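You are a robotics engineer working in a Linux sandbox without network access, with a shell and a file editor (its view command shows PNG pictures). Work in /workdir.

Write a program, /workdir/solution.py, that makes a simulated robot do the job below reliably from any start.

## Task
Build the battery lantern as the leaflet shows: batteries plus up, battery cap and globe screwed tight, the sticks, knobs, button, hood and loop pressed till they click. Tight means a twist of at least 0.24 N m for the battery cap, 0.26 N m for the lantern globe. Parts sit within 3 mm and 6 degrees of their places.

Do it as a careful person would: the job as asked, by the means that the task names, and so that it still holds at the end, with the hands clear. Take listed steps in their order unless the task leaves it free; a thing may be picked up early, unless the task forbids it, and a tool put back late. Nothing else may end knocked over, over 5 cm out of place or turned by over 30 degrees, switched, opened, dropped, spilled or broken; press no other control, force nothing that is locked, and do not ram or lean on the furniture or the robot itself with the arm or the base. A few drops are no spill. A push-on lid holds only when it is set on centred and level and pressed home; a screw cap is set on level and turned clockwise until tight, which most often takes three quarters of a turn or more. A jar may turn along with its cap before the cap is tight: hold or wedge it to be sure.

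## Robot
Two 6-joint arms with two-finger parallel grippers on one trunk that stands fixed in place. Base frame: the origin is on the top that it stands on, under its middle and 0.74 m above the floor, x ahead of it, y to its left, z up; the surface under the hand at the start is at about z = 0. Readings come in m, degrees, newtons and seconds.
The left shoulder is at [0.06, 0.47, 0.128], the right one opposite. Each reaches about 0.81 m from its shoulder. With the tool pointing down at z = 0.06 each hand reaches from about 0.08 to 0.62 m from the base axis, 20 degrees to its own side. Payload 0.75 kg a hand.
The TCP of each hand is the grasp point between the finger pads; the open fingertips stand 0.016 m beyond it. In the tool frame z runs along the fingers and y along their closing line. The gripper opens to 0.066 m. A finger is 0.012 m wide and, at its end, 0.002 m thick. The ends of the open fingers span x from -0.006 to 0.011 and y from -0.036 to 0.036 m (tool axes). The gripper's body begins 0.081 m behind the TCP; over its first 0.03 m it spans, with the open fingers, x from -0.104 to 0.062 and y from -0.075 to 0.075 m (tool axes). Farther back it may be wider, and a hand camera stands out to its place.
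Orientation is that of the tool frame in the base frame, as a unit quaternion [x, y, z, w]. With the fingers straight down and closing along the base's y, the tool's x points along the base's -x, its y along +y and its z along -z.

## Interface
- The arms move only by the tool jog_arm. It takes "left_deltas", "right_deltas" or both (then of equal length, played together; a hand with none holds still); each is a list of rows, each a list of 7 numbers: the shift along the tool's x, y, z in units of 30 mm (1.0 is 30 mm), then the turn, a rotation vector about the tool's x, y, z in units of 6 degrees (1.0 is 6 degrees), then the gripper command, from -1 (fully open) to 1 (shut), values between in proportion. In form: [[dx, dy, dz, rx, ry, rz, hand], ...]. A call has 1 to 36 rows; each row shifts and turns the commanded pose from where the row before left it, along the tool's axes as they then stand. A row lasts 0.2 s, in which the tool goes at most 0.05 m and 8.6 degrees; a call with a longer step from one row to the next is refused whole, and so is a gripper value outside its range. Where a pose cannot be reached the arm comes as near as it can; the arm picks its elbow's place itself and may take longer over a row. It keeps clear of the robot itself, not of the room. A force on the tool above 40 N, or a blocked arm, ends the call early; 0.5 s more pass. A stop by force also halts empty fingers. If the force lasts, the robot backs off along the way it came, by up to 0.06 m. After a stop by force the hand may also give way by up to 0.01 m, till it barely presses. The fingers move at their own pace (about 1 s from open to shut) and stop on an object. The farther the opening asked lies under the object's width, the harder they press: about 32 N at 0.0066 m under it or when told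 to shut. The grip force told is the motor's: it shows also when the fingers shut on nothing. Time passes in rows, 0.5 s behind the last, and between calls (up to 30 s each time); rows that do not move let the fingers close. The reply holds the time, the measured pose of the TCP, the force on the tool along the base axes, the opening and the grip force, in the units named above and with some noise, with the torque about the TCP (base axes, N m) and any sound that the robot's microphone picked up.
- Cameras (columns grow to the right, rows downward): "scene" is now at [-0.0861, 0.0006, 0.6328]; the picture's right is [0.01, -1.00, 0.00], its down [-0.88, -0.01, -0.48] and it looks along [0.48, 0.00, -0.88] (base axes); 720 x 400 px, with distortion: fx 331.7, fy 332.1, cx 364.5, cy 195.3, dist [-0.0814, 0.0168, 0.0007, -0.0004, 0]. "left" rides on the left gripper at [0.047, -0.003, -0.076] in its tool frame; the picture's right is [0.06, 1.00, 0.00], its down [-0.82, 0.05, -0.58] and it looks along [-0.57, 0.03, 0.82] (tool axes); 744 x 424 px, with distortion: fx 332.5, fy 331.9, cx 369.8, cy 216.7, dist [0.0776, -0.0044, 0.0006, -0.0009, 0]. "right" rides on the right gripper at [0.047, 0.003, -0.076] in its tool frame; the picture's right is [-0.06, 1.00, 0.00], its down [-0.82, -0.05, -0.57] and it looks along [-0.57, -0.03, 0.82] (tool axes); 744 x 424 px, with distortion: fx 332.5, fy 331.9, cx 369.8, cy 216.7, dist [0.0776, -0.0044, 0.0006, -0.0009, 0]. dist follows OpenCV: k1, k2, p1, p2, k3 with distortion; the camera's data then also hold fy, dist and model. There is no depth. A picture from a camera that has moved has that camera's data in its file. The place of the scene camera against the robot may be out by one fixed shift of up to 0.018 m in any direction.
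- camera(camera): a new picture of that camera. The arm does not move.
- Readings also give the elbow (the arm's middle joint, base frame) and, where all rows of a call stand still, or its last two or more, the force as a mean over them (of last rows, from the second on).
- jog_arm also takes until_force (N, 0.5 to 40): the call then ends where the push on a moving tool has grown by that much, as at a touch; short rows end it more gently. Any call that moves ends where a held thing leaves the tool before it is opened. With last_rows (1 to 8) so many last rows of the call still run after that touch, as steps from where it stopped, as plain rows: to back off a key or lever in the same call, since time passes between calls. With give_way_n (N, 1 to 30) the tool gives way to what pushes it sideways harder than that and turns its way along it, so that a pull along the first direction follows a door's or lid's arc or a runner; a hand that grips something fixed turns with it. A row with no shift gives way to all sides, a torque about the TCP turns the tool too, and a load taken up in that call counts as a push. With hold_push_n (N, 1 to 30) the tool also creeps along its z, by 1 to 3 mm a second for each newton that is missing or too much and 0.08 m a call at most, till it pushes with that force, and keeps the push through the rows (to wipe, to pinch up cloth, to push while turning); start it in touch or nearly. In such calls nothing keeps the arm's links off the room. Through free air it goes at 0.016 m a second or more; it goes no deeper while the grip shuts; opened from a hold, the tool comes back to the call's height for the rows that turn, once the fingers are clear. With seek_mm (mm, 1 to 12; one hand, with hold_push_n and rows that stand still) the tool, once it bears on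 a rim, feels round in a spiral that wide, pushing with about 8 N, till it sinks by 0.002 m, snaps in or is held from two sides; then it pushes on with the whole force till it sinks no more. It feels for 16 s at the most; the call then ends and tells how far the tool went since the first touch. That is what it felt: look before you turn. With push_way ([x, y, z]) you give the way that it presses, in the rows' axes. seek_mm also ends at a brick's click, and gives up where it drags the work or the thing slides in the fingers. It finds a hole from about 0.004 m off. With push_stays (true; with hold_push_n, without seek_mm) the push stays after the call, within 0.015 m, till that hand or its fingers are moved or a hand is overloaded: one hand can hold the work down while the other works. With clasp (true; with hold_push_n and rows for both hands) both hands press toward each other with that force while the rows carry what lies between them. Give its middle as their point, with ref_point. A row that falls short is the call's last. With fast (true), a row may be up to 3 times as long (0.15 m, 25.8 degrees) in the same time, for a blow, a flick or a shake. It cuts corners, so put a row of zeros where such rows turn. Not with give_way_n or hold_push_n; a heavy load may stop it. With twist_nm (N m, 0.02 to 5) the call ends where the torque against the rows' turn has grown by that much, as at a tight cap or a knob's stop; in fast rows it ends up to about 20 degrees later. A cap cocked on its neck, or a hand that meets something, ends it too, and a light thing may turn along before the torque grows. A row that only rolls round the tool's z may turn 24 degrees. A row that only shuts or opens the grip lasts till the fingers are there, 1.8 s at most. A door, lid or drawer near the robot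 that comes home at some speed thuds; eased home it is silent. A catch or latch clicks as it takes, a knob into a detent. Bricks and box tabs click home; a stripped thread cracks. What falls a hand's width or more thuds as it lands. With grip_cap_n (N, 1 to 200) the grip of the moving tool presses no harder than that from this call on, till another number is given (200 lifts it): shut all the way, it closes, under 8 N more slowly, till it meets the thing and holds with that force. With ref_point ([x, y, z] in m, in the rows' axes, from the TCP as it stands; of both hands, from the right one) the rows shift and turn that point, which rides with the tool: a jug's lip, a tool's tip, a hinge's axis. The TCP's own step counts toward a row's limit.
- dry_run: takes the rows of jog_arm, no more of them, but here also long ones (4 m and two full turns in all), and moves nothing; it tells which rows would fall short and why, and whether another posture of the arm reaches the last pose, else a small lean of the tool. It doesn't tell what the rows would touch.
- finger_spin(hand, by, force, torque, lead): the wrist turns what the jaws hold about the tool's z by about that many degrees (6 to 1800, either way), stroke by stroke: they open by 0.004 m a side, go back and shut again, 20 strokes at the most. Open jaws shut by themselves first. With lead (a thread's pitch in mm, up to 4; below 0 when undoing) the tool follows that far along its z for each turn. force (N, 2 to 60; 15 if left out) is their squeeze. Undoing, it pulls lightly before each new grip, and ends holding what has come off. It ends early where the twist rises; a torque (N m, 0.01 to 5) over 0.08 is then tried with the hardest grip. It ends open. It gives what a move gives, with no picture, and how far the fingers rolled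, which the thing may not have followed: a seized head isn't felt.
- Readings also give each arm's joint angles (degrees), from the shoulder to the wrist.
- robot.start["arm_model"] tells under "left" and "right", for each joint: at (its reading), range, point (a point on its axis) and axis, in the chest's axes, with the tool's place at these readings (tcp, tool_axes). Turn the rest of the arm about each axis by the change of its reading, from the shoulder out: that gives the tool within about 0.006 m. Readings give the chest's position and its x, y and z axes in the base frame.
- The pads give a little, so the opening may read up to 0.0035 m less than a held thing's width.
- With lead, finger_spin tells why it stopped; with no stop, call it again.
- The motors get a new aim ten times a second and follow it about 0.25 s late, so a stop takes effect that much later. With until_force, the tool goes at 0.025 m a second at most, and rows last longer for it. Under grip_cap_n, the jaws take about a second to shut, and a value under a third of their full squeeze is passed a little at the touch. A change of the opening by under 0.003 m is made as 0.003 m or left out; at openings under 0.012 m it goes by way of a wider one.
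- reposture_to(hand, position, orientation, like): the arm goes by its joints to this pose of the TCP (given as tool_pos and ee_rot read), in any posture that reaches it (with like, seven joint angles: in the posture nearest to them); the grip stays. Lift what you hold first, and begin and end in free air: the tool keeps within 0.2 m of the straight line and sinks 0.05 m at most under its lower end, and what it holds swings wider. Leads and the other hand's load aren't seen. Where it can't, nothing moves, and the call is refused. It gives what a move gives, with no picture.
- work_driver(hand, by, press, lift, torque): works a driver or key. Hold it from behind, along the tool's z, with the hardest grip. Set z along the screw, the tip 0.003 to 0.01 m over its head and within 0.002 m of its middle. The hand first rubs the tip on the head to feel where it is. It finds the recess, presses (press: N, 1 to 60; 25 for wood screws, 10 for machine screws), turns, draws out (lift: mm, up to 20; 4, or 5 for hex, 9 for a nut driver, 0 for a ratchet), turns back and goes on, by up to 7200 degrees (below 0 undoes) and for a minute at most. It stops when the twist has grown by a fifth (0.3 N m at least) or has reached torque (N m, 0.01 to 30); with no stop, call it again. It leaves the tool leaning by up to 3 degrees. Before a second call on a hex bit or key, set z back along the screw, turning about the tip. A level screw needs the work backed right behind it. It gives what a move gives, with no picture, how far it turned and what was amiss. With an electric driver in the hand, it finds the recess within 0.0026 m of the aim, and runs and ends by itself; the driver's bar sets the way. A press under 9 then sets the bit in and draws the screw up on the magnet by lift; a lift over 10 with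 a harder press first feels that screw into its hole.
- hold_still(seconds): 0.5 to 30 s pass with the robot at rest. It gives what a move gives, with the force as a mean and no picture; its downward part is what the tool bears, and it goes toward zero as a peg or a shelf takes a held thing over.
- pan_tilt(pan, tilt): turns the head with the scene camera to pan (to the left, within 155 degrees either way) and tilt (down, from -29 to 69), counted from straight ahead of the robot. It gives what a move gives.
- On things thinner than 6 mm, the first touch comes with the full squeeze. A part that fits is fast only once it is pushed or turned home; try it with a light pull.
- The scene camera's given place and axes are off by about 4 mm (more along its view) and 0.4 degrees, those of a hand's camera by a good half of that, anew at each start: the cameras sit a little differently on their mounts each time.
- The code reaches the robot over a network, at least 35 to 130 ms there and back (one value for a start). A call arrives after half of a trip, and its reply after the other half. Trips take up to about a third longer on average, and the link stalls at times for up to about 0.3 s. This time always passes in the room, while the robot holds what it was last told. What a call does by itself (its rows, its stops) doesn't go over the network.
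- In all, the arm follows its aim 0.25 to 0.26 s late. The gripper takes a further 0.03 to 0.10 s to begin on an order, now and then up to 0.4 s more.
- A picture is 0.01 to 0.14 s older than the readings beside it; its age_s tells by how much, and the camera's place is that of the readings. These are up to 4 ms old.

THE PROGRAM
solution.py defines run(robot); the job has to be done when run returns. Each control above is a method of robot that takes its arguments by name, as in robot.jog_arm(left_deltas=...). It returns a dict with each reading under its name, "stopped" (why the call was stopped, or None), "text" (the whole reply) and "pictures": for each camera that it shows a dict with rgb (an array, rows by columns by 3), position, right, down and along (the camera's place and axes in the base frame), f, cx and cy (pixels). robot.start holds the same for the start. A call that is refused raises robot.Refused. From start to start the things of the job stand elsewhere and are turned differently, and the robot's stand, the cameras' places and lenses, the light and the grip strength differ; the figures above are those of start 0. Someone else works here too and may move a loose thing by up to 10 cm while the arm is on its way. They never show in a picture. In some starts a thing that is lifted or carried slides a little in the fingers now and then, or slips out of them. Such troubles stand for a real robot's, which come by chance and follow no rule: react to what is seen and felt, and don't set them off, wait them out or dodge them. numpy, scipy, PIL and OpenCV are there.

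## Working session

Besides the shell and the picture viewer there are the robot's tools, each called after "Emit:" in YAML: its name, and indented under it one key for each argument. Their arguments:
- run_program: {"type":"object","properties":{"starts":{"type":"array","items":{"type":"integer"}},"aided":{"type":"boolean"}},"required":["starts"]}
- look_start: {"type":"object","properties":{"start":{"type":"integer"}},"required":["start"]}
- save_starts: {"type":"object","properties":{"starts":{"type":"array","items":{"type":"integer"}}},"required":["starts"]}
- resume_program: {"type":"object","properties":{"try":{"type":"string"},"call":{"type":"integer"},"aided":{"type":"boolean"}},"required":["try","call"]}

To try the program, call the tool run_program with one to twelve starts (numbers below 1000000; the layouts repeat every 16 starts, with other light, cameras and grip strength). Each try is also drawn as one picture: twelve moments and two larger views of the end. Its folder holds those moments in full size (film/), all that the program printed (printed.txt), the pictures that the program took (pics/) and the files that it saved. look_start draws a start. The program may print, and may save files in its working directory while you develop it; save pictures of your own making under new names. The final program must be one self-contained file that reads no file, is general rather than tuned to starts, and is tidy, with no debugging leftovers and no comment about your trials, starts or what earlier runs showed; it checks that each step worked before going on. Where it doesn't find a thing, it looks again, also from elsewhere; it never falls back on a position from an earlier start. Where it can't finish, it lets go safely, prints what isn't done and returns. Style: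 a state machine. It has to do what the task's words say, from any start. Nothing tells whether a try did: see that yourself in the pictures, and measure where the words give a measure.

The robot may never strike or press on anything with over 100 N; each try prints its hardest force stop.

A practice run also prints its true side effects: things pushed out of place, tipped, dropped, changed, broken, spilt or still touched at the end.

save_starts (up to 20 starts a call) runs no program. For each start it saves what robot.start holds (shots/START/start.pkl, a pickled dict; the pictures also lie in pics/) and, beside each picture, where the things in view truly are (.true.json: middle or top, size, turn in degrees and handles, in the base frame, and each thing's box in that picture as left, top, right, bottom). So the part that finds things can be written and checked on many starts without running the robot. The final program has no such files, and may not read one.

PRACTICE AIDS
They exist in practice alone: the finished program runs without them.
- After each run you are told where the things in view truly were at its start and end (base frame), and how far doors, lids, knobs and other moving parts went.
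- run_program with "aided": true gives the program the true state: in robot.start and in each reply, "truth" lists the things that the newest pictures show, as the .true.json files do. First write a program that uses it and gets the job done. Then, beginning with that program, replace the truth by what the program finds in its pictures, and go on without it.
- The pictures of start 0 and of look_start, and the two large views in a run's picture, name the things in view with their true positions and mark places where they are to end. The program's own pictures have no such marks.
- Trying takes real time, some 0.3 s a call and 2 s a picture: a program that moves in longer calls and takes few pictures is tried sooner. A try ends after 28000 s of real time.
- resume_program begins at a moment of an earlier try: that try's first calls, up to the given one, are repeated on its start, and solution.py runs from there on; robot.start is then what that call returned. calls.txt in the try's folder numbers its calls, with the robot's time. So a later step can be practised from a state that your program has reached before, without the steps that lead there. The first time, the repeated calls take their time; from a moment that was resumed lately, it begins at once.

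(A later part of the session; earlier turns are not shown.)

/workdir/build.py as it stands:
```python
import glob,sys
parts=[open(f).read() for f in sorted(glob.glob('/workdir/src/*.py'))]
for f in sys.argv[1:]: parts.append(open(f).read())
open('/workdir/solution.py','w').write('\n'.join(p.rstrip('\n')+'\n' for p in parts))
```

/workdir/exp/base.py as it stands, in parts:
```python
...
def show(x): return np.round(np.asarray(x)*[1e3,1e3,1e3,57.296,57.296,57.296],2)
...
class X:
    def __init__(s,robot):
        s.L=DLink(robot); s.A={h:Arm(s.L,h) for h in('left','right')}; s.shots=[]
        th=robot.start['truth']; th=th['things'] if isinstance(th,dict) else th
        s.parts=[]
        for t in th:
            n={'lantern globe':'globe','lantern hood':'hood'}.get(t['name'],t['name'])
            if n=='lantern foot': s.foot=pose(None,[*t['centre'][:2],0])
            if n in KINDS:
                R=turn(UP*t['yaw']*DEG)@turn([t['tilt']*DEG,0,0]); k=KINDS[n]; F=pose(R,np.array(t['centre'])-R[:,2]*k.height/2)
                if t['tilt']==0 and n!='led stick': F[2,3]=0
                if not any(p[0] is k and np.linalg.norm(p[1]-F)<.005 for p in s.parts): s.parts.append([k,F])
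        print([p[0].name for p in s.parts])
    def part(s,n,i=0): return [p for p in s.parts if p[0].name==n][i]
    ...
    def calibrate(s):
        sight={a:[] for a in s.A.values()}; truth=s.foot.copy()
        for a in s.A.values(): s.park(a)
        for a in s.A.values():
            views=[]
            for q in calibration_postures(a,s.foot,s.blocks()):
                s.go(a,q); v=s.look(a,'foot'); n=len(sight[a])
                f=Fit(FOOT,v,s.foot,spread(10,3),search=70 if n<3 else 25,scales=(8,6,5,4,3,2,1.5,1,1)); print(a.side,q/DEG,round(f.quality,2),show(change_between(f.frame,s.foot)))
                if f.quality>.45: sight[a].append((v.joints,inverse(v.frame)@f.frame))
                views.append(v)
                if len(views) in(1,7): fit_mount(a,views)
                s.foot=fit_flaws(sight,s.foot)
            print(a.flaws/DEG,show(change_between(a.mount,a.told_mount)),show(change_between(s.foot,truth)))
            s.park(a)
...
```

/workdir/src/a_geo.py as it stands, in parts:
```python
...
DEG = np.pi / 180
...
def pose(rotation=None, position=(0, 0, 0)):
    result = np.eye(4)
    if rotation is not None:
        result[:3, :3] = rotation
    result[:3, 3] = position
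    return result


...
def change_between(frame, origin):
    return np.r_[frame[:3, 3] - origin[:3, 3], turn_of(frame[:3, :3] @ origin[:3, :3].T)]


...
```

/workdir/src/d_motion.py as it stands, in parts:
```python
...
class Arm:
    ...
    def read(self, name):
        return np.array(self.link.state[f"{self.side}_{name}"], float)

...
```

Emit:
run_program:
  starts: [24,25,26,27,28,29,30,31]
  aided: true

```text
start 24: the program crashed; ended at 5 s after 4 calls; force stops 0; side effects: none; picture: runs/020_start24/film.png
truly, at the start (base frame, m): battery middle [0.254, 0.237, 0.025], turned -97.0 degrees; battery middle [0.159, 0.209, 0.025], turned 98.0 degrees; battery middle [0.385, 0.115, 0.025], turned 136.0 degrees; seal ring middle [0.215, -0.119, 0.004], turned -20.0 degrees; reflector cap middle [0.118, -0.202, 0.01], turned 97.0 degrees; battery cap middle [0.099, -0.032, 0.023], turned 11.0 degrees; led stick middle [0.357, 0.318, 0.044], turned -90.0 degrees; led stick middle [0.357, 0.27, 0.044], turned -90.0 degrees; led stick middle [0.357, 0.222, 0.044], turned -90.0 degrees; lantern globe middle [0.108, 0.112, 0.028], turned -40.0 degrees; lantern hood middle [0.368, -0.199, 0.019], turned 52.0 degrees; carry loop middle [0.293, 0.14, 0.006], turned -157.0 degrees; black knob middle [0.161, 0.275, 0.008], turned 44.0 degrees; red button middle [0.239, 0.104, 0.008], turned 64.0 degrees; white knob middle [0.17, 0.381, 0.008], turned 47.0 degrees; wire loop middle [0.291, 0.531, 0.024], turned -90.0 degrees
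truly, at the end (base frame, m): battery middle [0.254, 0.237, 0.025], turned -97.0 degrees; battery middle [0.159, 0.209, 0.025], turned 98.0 degrees; battery middle [0.385, 0.115, 0.025], turned 136.0 degrees; seal ring middle [0.215, -0.119, 0.004], turned -20.0 degrees; reflector cap middle [0.118, -0.202, 0.01], turned 97.0 degrees; battery cap middle [0.099, -0.032, 0.023], turned 11.0 degrees; led stick middle [0.357, 0.318, 0.044], turned -90.0 degrees; led stick middle [0.357, 0.27, 0.044], turned -90.0 degrees; led stick middle [0.357, 0.222, 0.044], turned -90.0 degrees; lantern globe middle [0.108, 0.112, 0.028], turned -40.0 degrees; lantern hood middle [0.368, -0.199, 0.019], turned 52.0 degrees; carry loop middle [0.293, 0.14, 0.006], turned -157.0 degrees; black knob middle [0.161, 0.275, 0.008], turned 44.0 degrees; red button middle [0.239, 0.104, 0.008], turned 64.0 degrees; white knob middle [0.17, 0.381, 0.008], turned 47.0 degrees; wire loop middle [0.291, 0.531, 0.024], turned -90.0 degrees
['battery', 'battery', 'battery', 'seal ring', 'reflector cap', 'battery cap', 'led stick', 'led stick', 'led stick', 'globe', 'hood', 'carry loop', 'black knob', 'red button', 'white knob']
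Traceback (most recent call last):
  File "solution.py", line 1012, in run
    x=X(R); x.L=L; x.A=A; x.shots.append(scene); x.calibrate(); x.save('cal')
                                                 ~~~~~~~~~~~^^
  File "solution.py", line 940, in calibrate
    sight={a:[] for a in s.A.values()}; truth=s.foot.copy()
                                              ^^^^^^
AttributeError: 'X' object has no attribute 'foot'

start 25: the program crashed; ended at 5 s after 4 calls; force stops 0; side effects: none; picture: runs/020_start25/film.png
truly, at the start (base frame, m): battery middle [0.362, 0.103, 0.007], turned -90.0 degrees; battery middle [0.226, -0.056, 0.025], turned 70.0 degrees; battery middle [0.398, 0.138, 0.025], turned -82.0 degrees; seal ring middle [0.052, -0.201, 0.004], turned -58.0 degrees; reflector cap middle [0.236, -0.617, 0.01], turned -26.0 degrees; battery cap middle [0.164, -0.029, 0.023], turned -11.0 degrees; led stick middle [0.307, 0.118, 0.044], turned -90.0 degrees; led stick middle [0.307, 0.07, 0.044], turned -90.0 degrees; led stick middle [0.307, 0.022, 0.044], turned -90.0 degrees; lantern globe middle [0.246, -0.318, 0.028], turned 120.0 degrees; lantern hood middle [0.277, -0.463, 0.019], turned -71.0 degrees; carry loop middle [0.248, 0.217, 0.006], turned 58.0 degrees; black knob middle [0.341, -0.139, 0.008], turned -55.0 degrees; red button middle [0.348, -0.222, 0.008], turned 163.0 degrees; white knob middle [0.222, 0.112, 0.008], turned -180.0 degrees; insert leaflet middle [0.464, 0.62, 0.133], turned -90.0 degrees
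truly, at the end (base frame, m): battery middle [0.362, 0.103, 0.007], turned -90.0 degrees; battery middle [0.226, -0.056, 0.025], turned 70.0 degrees; battery middle [0.398, 0.138, 0.025], turned -82.0 degrees; seal ring middle [0.052, -0.201, 0.004], turned -58.0 degrees; reflector cap middle [0.236, -0.617, 0.01], turned -26.0 degrees; battery cap middle [0.164, -0.029, 0.023], turned -11.0 degrees; led stick middle [0.307, 0.118, 0.044], turned -90.0 degrees; led stick middle [0.307, 0.07, 0.044], turned -90.0 degrees; led stick middle [0.307, 0.022, 0.044], turned -90.0 degrees; lantern globe middle [0.246, -0.318, 0.028], turned 120.0 degrees; lantern hood middle [0.277, -0.463, 0.019], turned -71.0 degrees; carry loop middle [0.248, 0.217, 0.006], turned 58.0 degrees; black knob middle [0.341, -0.139, 0.008], turned -55.0 degrees; red button middle [0.348, -0.222, 0.008], turned 163.0 degrees; white knob middle [0.222, 0.112, 0.008], turned -180.0 degrees; insert leaflet middle [0.464, 0.62, 0.133], turned -90.0 degrees
['battery', 'battery', 'battery', 'seal ring', 'reflector cap', 'battery cap', 'led stick', 'led stick', 'led stick', 'globe', 'hood', 'carry loop', 'black knob', 'red button', 'white knob']
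Traceback (most recent call last):
  File "solution.py", line 1012, in run
    x=X(R); x.L=L; x.A=A; x.shots.append(scene); x.calibrate(); x.save('cal')
                                                 ~~~~~~~~~~~^^
  File "solution.py", line 940, in calibrate
    sight={a:[] for a in s.A.values()}; truth=s.foot.copy()
                                              ^^^^^^
AttributeError: 'X' object has no attribute 'foot'

start 26: the program crashed; ended at 8 s after 4 calls; force stops 0; side effects: none; picture: runs/020_start26/film.png
truly, at the start (base frame, m): battery middle [0.305, 0.268, 0.025], turned 59.0 degrees; battery middle [0.452, 0.312, 0.025], turned -142.0 degrees; battery middle [0.314, 0.099, 0.025], turned 112.0 degrees; seal ring middle [0.333, -0.279, 0.004], turned 21.0 degrees; reflector cap middle [0.418, -0.177, 0.01], turned 34.0 degrees; battery cap middle [0.11, 0.024, 0.023], turned 130.0 degrees; led stick middle [0.407, 0.268, 0.044], turned -90.0 degrees; led stick middle [0.407, 0.22, 0.044], turned -90.0 degrees; led stick middle [0.407, 0.172, 0.044], turned -90.0 degrees; lantern globe middle [0.297, -0.163, 0.028], turned 139.0 degrees; lantern hood middle [0.143, -0.231, 0.019], turned 11.0 degrees; carry loop middle [0.341, 0.047, 0.008], turned 69.0 degrees; black knob middle [0.45, 0.19, 0.008], turned -66.0 degrees; red button middle [0.232, 0.126, 0.008], turned -123.0 degrees; white knob middle [0.463, 0.068, 0.008], turned 8.0 degrees; lantern foot middle [0.315, -0.03, 0.03], turned -90.0 degrees
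truly, at the end (base frame, m): battery middle [0.305, 0.268, 0.025], turned 59.0 degrees; battery middle [0.452, 0.312, 0.025], turned -142.0 degrees; battery middle [0.314, 0.099, 0.025], turned 112.0 degrees; seal ring middle [0.333, -0.279, 0.004], turned 21.0 degrees; reflector cap middle [0.418, -0.177, 0.01], turned 34.0 degrees; battery cap middle [0.11, 0.024, 0.023], turned 130.0 degrees; led stick middle [0.407, 0.268, 0.044], turned -90.0 degrees; led stick middle [0.407, 0.22, 0.044], turned -90.0 degrees; led stick middle [0.407, 0.172, 0.044], turned -90.0 degrees; lantern globe middle [0.297, -0.163, 0.028], turned 139.0 degrees; lantern hood middle [0.143, -0.231, 0.019], turned 11.0 degrees; carry loop middle [0.341, 0.047, 0.008], turned 69.0 degrees; black knob middle [0.45, 0.19, 0.008], turned -66.0 degrees; red button middle [0.232, 0.126, 0.008], turned -123.0 degrees; white knob middle [0.463, 0.068, 0.008], turned 8.0 degrees; wire loop middle [0.341, 0.481, 0.024], turned -90.0 degrees
['battery', 'battery', 'battery', 'seal ring', 'reflector cap', 'battery cap', 'led stick', 'led stick', 'led stick', 'globe', 'hood', 'carry loop', 'black knob', 'red button', 'white knob']
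Traceback (most recent call last):
  File "solution.py", line 1012, in run
    x=X(R); x.L=L; x.A=A; x.shots.append(scene); x.calibrate(); x.save('cal')
                                                 ~~~~~~~~~~~^^
  File "solution.py", line 940, in calibrate
    sight={a:[] for a in s.A.values()}; truth=s.foot.copy()
                                              ^^^^^^
AttributeError: 'X' object has no attribute 'foot'

start 27: the program crashed; ended at 8 s after 4 calls; force stops 0; side effects: none; picture: runs/020_start27/film.png
truly, at the start (base frame, m): battery middle [0.31, 0.007, 0.025], turned -121.0 degrees; battery middle [0.41, 0.105, 0.025], turned 18.0 degrees; battery middle [0.303, 0.136, 0.035], turned -80.0 degrees; seal ring middle [0.141, -0.3, 0.004], turned 12.0 degrees; reflector cap middle [0.399, -0.079, 0.01], turned -110.0 degrees; battery cap middle [0.375, -0.357, 0.023], turned -12.0 degrees; led stick middle [0.357, 0.168, 0.044], turned -90.0 degrees; led stick middle [0.357, 0.12, 0.044], turned -90.0 degrees; led stick middle [0.357, 0.072, 0.044], turned -90.0 degrees; lantern globe middle [0.119, -0.018, 0.028], turned 11.0 degrees; lantern hood middle [0.265, -0.479, 0.019], turned 39.0 degrees; carry loop middle [0.231, 0.021, 0.006], turned 22.0 degrees; black knob middle [0.041, 0.192, 0.008], turned 176.0 degrees; red button middle [0.422, 0.192, 0.008], turned -72.0 degrees; white knob middle [0.31, 0.276, 0.008], turned -16.0 degrees; lantern foot middle [0.265, -0.13, 0.03], turned -90.0 degrees
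truly, at the end (base frame, m): battery middle [0.31, 0.007, 0.025], turned -121.0 degrees; battery middle [0.41, 0.105, 0.025], turned 18.0 degrees; battery middle [0.303, 0.136, 0.035], turned -80.0 degrees; seal ring middle [0.141, -0.3, 0.004], turned 12.0 degrees; reflector cap middle [0.399, -0.079, 0.01], turned -110.0 degrees; battery cap middle [0.375, -0.357, 0.023], turned -12.0 degrees; led stick middle [0.357, 0.168, 0.044], turned -90.0 degrees; led stick middle [0.357, 0.12, 0.044], turned -90.0 degrees; led stick middle [0.357, 0.072, 0.044], turned -90.0 degrees; lantern globe middle [0.119, -0.018, 0.028], turned 11.0 degrees; lantern hood middle [0.265, -0.479, 0.019], turned 39.0 degrees; carry loop middle [0.231, 0.021, 0.006], turned 22.0 degrees; black knob middle [0.041, 0.192, 0.008], turned 176.0 degrees; red button middle [0.422, 0.192, 0.008], turned -72.0 degrees; white knob middle [0.31, 0.276, 0.008], turned -16.0 degrees; insert leaflet middle [0.514, 0.67, 0.133], turned -90.0 degrees
['battery', 'battery', 'battery', 'seal ring', 'reflector cap', 'battery cap', 'led stick', 'led stick', 'led stick', 'globe', 'hood', 'carry loop', 'black knob', 'red button', 'white knob']
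Traceback (most recent call last):
  File "solution.py", line 1012, in run
    x=X(R); x.L=L; x.A=A; x.shots.append(scene); x.calibrate(); x.save('cal')
                                                 ~~~~~~~~~~~^^
  File "solution.py", line 940, in calibrate
    sight={a:[] for a in s.A.values()}; truth=s.foot.copy()
                                              ^^^^^^
AttributeError: 'X' object has no attribute 'foot'

start 28: the program crashed; ended at 7 s after 4 calls; force stops 0; side effects: none; picture: runs/020_start28/film.png
truly, at the start (base frame, m): battery middle [0.213, 0.044, 0.025], turned -19.0 degrees; battery middle [0.261, 0.037, 0.025], turned 147.0 degrees; battery middle [0.191, 0.173, 0.025], turned 141.0 degrees; seal ring middle [0.276, -0.248, 0.004], turned -148.0 degrees; reflector cap middle [0.178, -0.394, 0.01], turned 99.0 degrees; battery cap middle [0.144, -0.222, 0.023], turned -158.0 degrees; led stick middle [0.307, 0.218, 0.044], turned -90.0 degrees; led stick middle [0.307, 0.17, 0.044], turned -90.0 degrees; led stick middle [0.307, 0.122, 0.044], turned -90.0 degrees; lantern globe middle [0.319, -0.114, 0.028], turned 177.0 degrees; lantern hood middle [0.285, -0.359, 0.019], turned 138.0 degrees; carry loop middle [0.053, 0.285, 0.006], turned 141.0 degrees; black knob middle [0.318, 0.006, 0.008], turned 83.0 degrees; red button middle [0.497, 0.194, 0.008], turned 133.0 degrees; white knob middle [0.131, 0.043, 0.008], turned 137.0 degrees; lantern leaflet middle [0.504, -0.082, 0.133], turned -83.0 degrees
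truly, at the end (base frame, m): battery middle [0.213, 0.044, 0.025], turned -19.0 degrees; battery middle [0.261, 0.037, 0.025], turned 147.0 degrees; battery middle [0.191, 0.173, 0.025], turned 141.0 degrees; seal ring middle [0.276, -0.248, 0.004], turned -148.0 degrees; reflector cap middle [0.178, -0.394, 0.01], turned 99.0 degrees; battery cap middle [0.144, -0.222, 0.023], turned -158.0 degrees; led stick middle [0.307, 0.218, 0.044], turned -90.0 degrees; led stick middle [0.307, 0.17, 0.044], turned -90.0 degrees; led stick middle [0.307, 0.122, 0.044], turned -90.0 degrees; lantern globe middle [0.319, -0.114, 0.028], turned 177.0 degrees; lantern hood middle [0.285, -0.359, 0.019], turned 138.0 degrees; carry loop middle [0.053, 0.285, 0.006], turned 141.0 degrees; black knob middle [0.318, 0.006, 0.008], turned 83.0 degrees; red button middle [0.497, 0.194, 0.008], turned 133.0 degrees; white knob middle [0.131, 0.043, 0.008], turned 137.0 degrees; insert leaflet middle [0.464, 0.72, 0.133], turned -90.0 degrees
['battery', 'battery', 'battery', 'seal ring', 'reflector cap', 'battery cap', 'led stick', 'led stick', 'led stick', 'globe', 'hood', 'carry loop', 'black knob', 'red button', 'white knob']
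Traceback (most recent call last):
  File "solution.py", line 1012, in run
    x=X(R); x.L=L; x.A=A; x.shots.append(scene); x.calibrate(); x.save('cal')
                                                 ~~~~~~~~~~~^^
  File "solution.py", line 940, in calibrate
    sight={a:[] for a in s.A.values()}; truth=s.foot.copy()
                                              ^^^^^^
AttributeError: 'X' object has no attribute 'foot'

start 29: the program crashed; ended at 5 s after 4 calls; force stops 0; side effects: none; picture: runs/020_start29/film.png
truly, at the start (base frame, m): battery middle [0.24, 0.466, 0.025], turned -51.0 degrees; battery middle [0.436, 0.149, 0.025], turned 43.0 degrees; battery middle [0.188, 0.165, 0.025], turned -89.0 degrees; seal ring middle [0.241, -0.145, 0.004], turned 85.0 degrees; reflector cap middle [0.161, -0.215, 0.01], turned 90.0 degrees; battery cap middle [0.349, 0.174, 0.023], turned 151.0 degrees; led stick middle [0.407, 0.368, 0.044], turned -90.0 degrees; led stick middle [0.407, 0.32, 0.044], turned -90.0 degrees; led stick middle [0.407, 0.272, 0.044], turned -90.0 degrees; lantern globe middle [0.15, -0.293, 0.028], turned 87.0 degrees; lantern hood middle [0.403, -0.145, 0.019], turned -113.0 degrees; carry loop middle [0.246, 0.301, 0.006], turned -42.0 degrees; black knob middle [0.139, 0.293, 0.008], turned 164.0 degrees; red button middle [0.29, 0.397, 0.008], turned 8.0 degrees; white knob middle [0.309, 0.24, 0.008], turned 78.0 degrees; led driver middle [0.265, -0.625, 0.009], turned -78.0 degrees
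truly, at the end (base frame, m): battery middle [0.24, 0.466, 0.025], turned -51.0 degrees; battery middle [0.436, 0.149, 0.025], turned 43.0 degrees; battery middle [0.188, 0.165, 0.025], turned -89.0 degrees; seal ring middle [0.241, -0.145, 0.004], turned 85.0 degrees; reflector cap middle [0.161, -0.215, 0.01], turned 90.0 degrees; battery cap middle [0.349, 0.174, 0.023], turned 151.0 degrees; led stick middle [0.407, 0.368, 0.044], turned -90.0 degrees; led stick middle [0.407, 0.32, 0.044], turned -90.0 degrees; led stick middle [0.407, 0.272, 0.044], turned -90.0 degrees; lantern globe middle [0.15, -0.293, 0.028], turned 87.0 degrees; lantern hood middle [0.403, -0.145, 0.019], turned -113.0 degrees; carry loop middle [0.246, 0.301, 0.006], turned -42.0 degrees; black knob middle [0.139, 0.293, 0.008], turned 164.0 degrees; red button middle [0.29, 0.397, 0.008], turned 8.0 degrees; white knob middle [0.309, 0.24, 0.008], turned 78.0 degrees; wire loop middle [0.289, 0.579, 0.024], turned -90.0 degrees
['battery', 'battery', 'battery', 'seal ring', 'reflector cap', 'battery cap', 'led stick', 'led stick', 'led stick', 'globe', 'hood', 'carry loop', 'black knob', 'red button', 'white knob']
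Traceback (most recent call last):
  File "solution.py", line 1012, in run
    x=X(R); x.L=L; x.A=A; x.shots.append(scene); x.calibrate(); x.save('cal')
                                                 ~~~~~~~~~~~^^
  File "solution.py", line 940, in calibrate
    sight={a:[] for a in s.A.values()}; truth=s.foot.copy()
                                              ^^^^^^
AttributeError: 'X' object has no attribute 'foot'

start 30: the program crashed; ended at 8 s after 4 calls; force stops 0; side effects: none; picture: runs/020_start30/film.png
truly, at the start (base frame, m): battery middle [0.428, 0.26, 0.025], turned -3.0 degrees; battery middle [0.267, 0.127, 0.025], turned 72.0 degrees; battery middle [0.231, 0.256, 0.025], turned 49.0 degrees; seal ring middle [0.569, -0.382, 0.004], turned 169.0 degrees; reflector cap middle [0.267, -0.276, 0.01], turned 89.0 degrees; battery cap middle [0.169, -0.303, 0.023], turned -155.0 degrees; led stick middle [0.407, 0.168, 0.044], turned -90.0 degrees; led stick middle [0.407, 0.12, 0.044], turned -90.0 degrees; led stick middle [0.407, 0.072, 0.044], turned -90.0 degrees; lantern globe middle [0.293, -0.032, 0.028], turned 69.0 degrees; lantern hood middle [0.05, -0.291, 0.019], turned 91.0 degrees; carry loop middle [0.1, -0.056, 0.006], turned 0.0 degrees; black knob middle [0.307, 0.067, 0.008], turned 46.0 degrees; red button middle [0.225, -0.154, 0.008], turned -49.0 degrees; white knob middle [0.164, -0.136, 0.008], turned 147.0 degrees; lantern foot middle [0.315, -0.13, 0.03], turned -90.0 degrees
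truly, at the end (base frame, m): battery middle [0.428, 0.26, 0.025], turned -3.0 degrees; battery middle [0.267, 0.127, 0.025], turned 72.0 degrees; battery middle [0.231, 0.256, 0.025], turned 49.0 degrees; seal ring middle [0.569, -0.382, 0.004], turned 169.0 degrees; reflector cap middle [0.267, -0.276, 0.01], turned 89.0 degrees; battery cap middle [0.169, -0.303, 0.023], turned -155.0 degrees; led stick middle [0.407, 0.168, 0.044], turned -90.0 degrees; led stick middle [0.407, 0.12, 0.044], turned -90.0 degrees; led stick middle [0.407, 0.072, 0.044], turned -90.0 degrees; lantern globe middle [0.293, -0.032, 0.028], turned 69.0 degrees; lantern hood middle [0.05, -0.291, 0.019], turned 91.0 degrees; carry loop middle [0.1, -0.056, 0.006], turned 0.0 degrees; black knob middle [0.307, 0.067, 0.008], turned 46.0 degrees; red button middle [0.225, -0.154, 0.008], turned -49.0 degrees; white knob middle [0.164, -0.136, 0.008], turned 147.0 degrees; wire loop middle [0.341, 0.424, 0.024], turned -90.0 degrees
['battery', 'battery', 'battery', 'seal ring', 'reflector cap', 'battery cap', 'led stick', 'led stick', 'led stick', 'globe', 'hood', 'carry loop', 'black knob', 'red button', 'white knob']
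Traceback (most recent call last):
  File "solution.py", line 1012, in run
    x=X(R); x.L=L; x.A=A; x.shots.append(scene); x.calibrate(); x.save('cal')
                                                 ~~~~~~~~~~~^^
  File "solution.py", line 940, in calibrate
    sight={a:[] for a in s.A.values()}; truth=s.foot.copy()
                                              ^^^^^^
AttributeError: 'X' object has no attribute 'foot'

start 31: the program crashed; ended at 8 s after 4 calls; force stops 0; side effects: none; picture: runs/020_start31/film.png
truly, at the start (base frame, m): battery middle [0.518, 0.289, 0.025], turned -83.0 degrees; battery middle [0.27, 0.167, 0.025], turned 61.0 degrees; battery middle [0.124, 0.339, 0.025], turned 88.0 degrees; seal ring middle [0.404, -0.456, 0.004], turned -130.0 degrees; reflector cap middle [0.172, -0.064, 0.01], turned -16.0 degrees; battery cap middle [0.21, -0.347, 0.023], turned -165.0 degrees; led stick middle [0.407, 0.268, 0.044], turned -90.0 degrees; led stick middle [0.407, 0.22, 0.044], turned -90.0 degrees; led stick middle [0.407, 0.172, 0.044], turned -90.0 degrees; lantern globe middle [0.349, -0.151, 0.028], turned 144.0 degrees; lantern hood middle [0.273, -0.471, 0.019], turned 61.0 degrees; carry loop middle [0.187, 0.324, 0.006], turned 112.0 degrees; black knob middle [0.29, 0.117, 0.008], turned -96.0 degrees; red button middle [0.336, 0.077, 0.008], turned -101.0 degrees; white knob middle [0.457, 0.362, 0.008], turned -87.0 degrees; lantern foot middle [0.315, -0.03, 0.03], turned -90.0 degrees
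truly, at the end (base frame, m): battery middle [0.518, 0.289, 0.025], turned -83.0 degrees; battery middle [0.27, 0.167, 0.025], turned 61.0 degrees; battery middle [0.124, 0.339, 0.025], turned 88.0 degrees; seal ring middle [0.404, -0.456, 0.004], turned -130.0 degrees; reflector cap middle [0.172, -0.064, 0.01], turned -16.0 degrees; battery cap middle [0.21, -0.347, 0.023], turned -165.0 degrees; led stick middle [0.407, 0.268, 0.044], turned -90.0 degrees; led stick middle [0.407, 0.22, 0.044], turned -90.0 degrees; led stick middle [0.407, 0.172, 0.044], turned -90.0 degrees; lantern globe middle [0.349, -0.151, 0.028], turned 144.0 degrees; lantern hood middle [0.273, -0.471, 0.019], turned 61.0 degrees; carry loop middle [0.187, 0.324, 0.006], turned 112.0 degrees; black knob middle [0.29, 0.117, 0.008], turned -96.0 degrees; red button middle [0.336, 0.077, 0.008], turned -101.0 degrees; white knob middle [0.457, 0.362, 0.008], turned -87.0 degrees; wire loop middle [0.289, 0.571, 0.024], turned -90.0 degrees
['battery', 'battery', 'battery', 'seal ring', 'reflector cap', 'battery cap', 'led stick', 'led stick', 'led stick', 'globe', 'hood', 'carry loop', 'black knob', 'red button', 'white knob']
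Traceback (most recent call last):
  File "solution.py", line 1012, in run
    x=X(R); x.L=L; x.A=A; x.shots.append(scene); x.calibrate(); x.save('cal')
                                                 ~~~~~~~~~~~^^
  File "solution.py", line 940, in calibrate
    sight={a:[] for a in s.A.values()}; truth=s.foot.copy()
                                              ^^^^^^
AttributeError: 'X' object has no attribute 'foot'
```

```bash
cd /workdir
python - <<'E'
s=open('exp/base.py').read()
s=s.replace("if t['tilt']==0 and n!='led stick': F[2,3]=0","if t['tilt']==0 and F[2,3]<.004: F[2,3]=0")
s=s.replace("        print([p[0].name for p in s.parts])","        if not hasattr(s,'foot'): s.foot=pose(None,np.r_[np.array(min(t['centre'] for t in th if t['name']=='led stick'))[:2]-[.092,.202],0])")
s=s.replace("; print(a.side,q/DEG,round(f.quality,2),show(change_between(f.frame,s.foot)))","")
open('exp/base.py','w').write(s)
E
python build.py exp/base.py exp/e7.py
```

```text
(no output)
```

Emit:
run_program:
  starts: [21]
  aided: true

```text
start 21: the program ran to its end; ended at 139 s after 69 calls; force stops 0; side effects: none; picture: runs/021_start21/film.png
truly, at the start (base frame, m): battery middle [0.415, 0.051, 0.025], turned 173.0 degrees; battery middle [0.48, 0.325, 0.025], turned 12.0 degrees; battery middle [0.416, 0.285, 0.007], turned -90.0 degrees; seal ring middle [0.262, -0.261, 0.004], turned 144.0 degrees; reflector cap middle [0.111, -0.337, 0.01], turned 63.0 degrees; battery cap middle [0.104, -0.02, 0.023], turned 133.0 degrees; led stick middle [0.357, 0.318, 0.044], turned -90.0 degrees; led stick middle [0.357, 0.27, 0.044], turned -90.0 degrees; led stick middle [0.357, 0.222, 0.044], turned -90.0 degrees; lantern globe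 middle [0.342, -0.124, 0.028], turned 67.0 degrees; lantern hood middle [0.107, -0.118, 0.019], turned 93.0 degrees; carry loop middle [0.223, 0.358, 0.006], turned -4.0 degrees; black knob middle [0.249, 0.27, 0.008], turned -12.0 degrees; red button middle [0.142, 0.081, 0.008], turned 125.0 degrees; white knob middle [0.144, 0.287, 0.008], turned 96.0 degrees; lantern foot middle [0.265, 0.02, 0.03], turned -90.0 degrees
truly, at the end (base frame, m): battery middle [0.415, 0.051, 0.025], turned 173.0 degrees; battery middle [0.48, 0.325, 0.025], turned 12.0 degrees; battery middle [0.416, 0.285, 0.007], turned -90.0 degrees; seal ring middle [0.262, -0.261, 0.004], turned 144.0 degrees; reflector cap middle [0.111, -0.337, 0.01], turned 63.0 degrees; battery cap middle [0.104, -0.02, 0.023], turned 133.0 degrees; led stick middle [0.357, 0.318, 0.044], turned -90.0 degrees; led stick middle [0.357, 0.27, 0.044], turned -90.0 degrees; led stick middle [0.357, 0.222, 0.044], turned -90.0 degrees; lantern globe middle [0.342, -0.124, 0.028], turned 67.0 degrees; lantern hood middle [0.107, -0.118, 0.019], turned 93.0 degrees; carry loop middle [0.223, 0.358, 0.006], turned -4.0 degrees; black knob middle [0.249, 0.27, 0.008], turned -12.0 degrees; red button middle [0.142, 0.081, 0.008], turned 125.0 degrees; white knob middle [0.144, 0.287, 0.008], turned 96.0 degrees; led driver middle [0.215, -0.675, 0.009], turned -78.0 degrees
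[ 0.16  0.19 -0.23 -0.52  2.31 -3.67  0.01 -0.34 -0.53] [ 1.68  0.3  -1.83 -0.15 -0.15 -0.44] [-6.7   0.21  0.    0.    0.   -0.29]
[-0.12 -0.02  0.17  1.94 -1.67  2.72 -0.05 -0.17  0.38] [-0.65  1.08  3.12  0.15 -0.05  0.06] [1.02 3.48 0.   0.   0.   0.71]
checkpoint cal 36 93.9
checkpoint end 69 139.1
```

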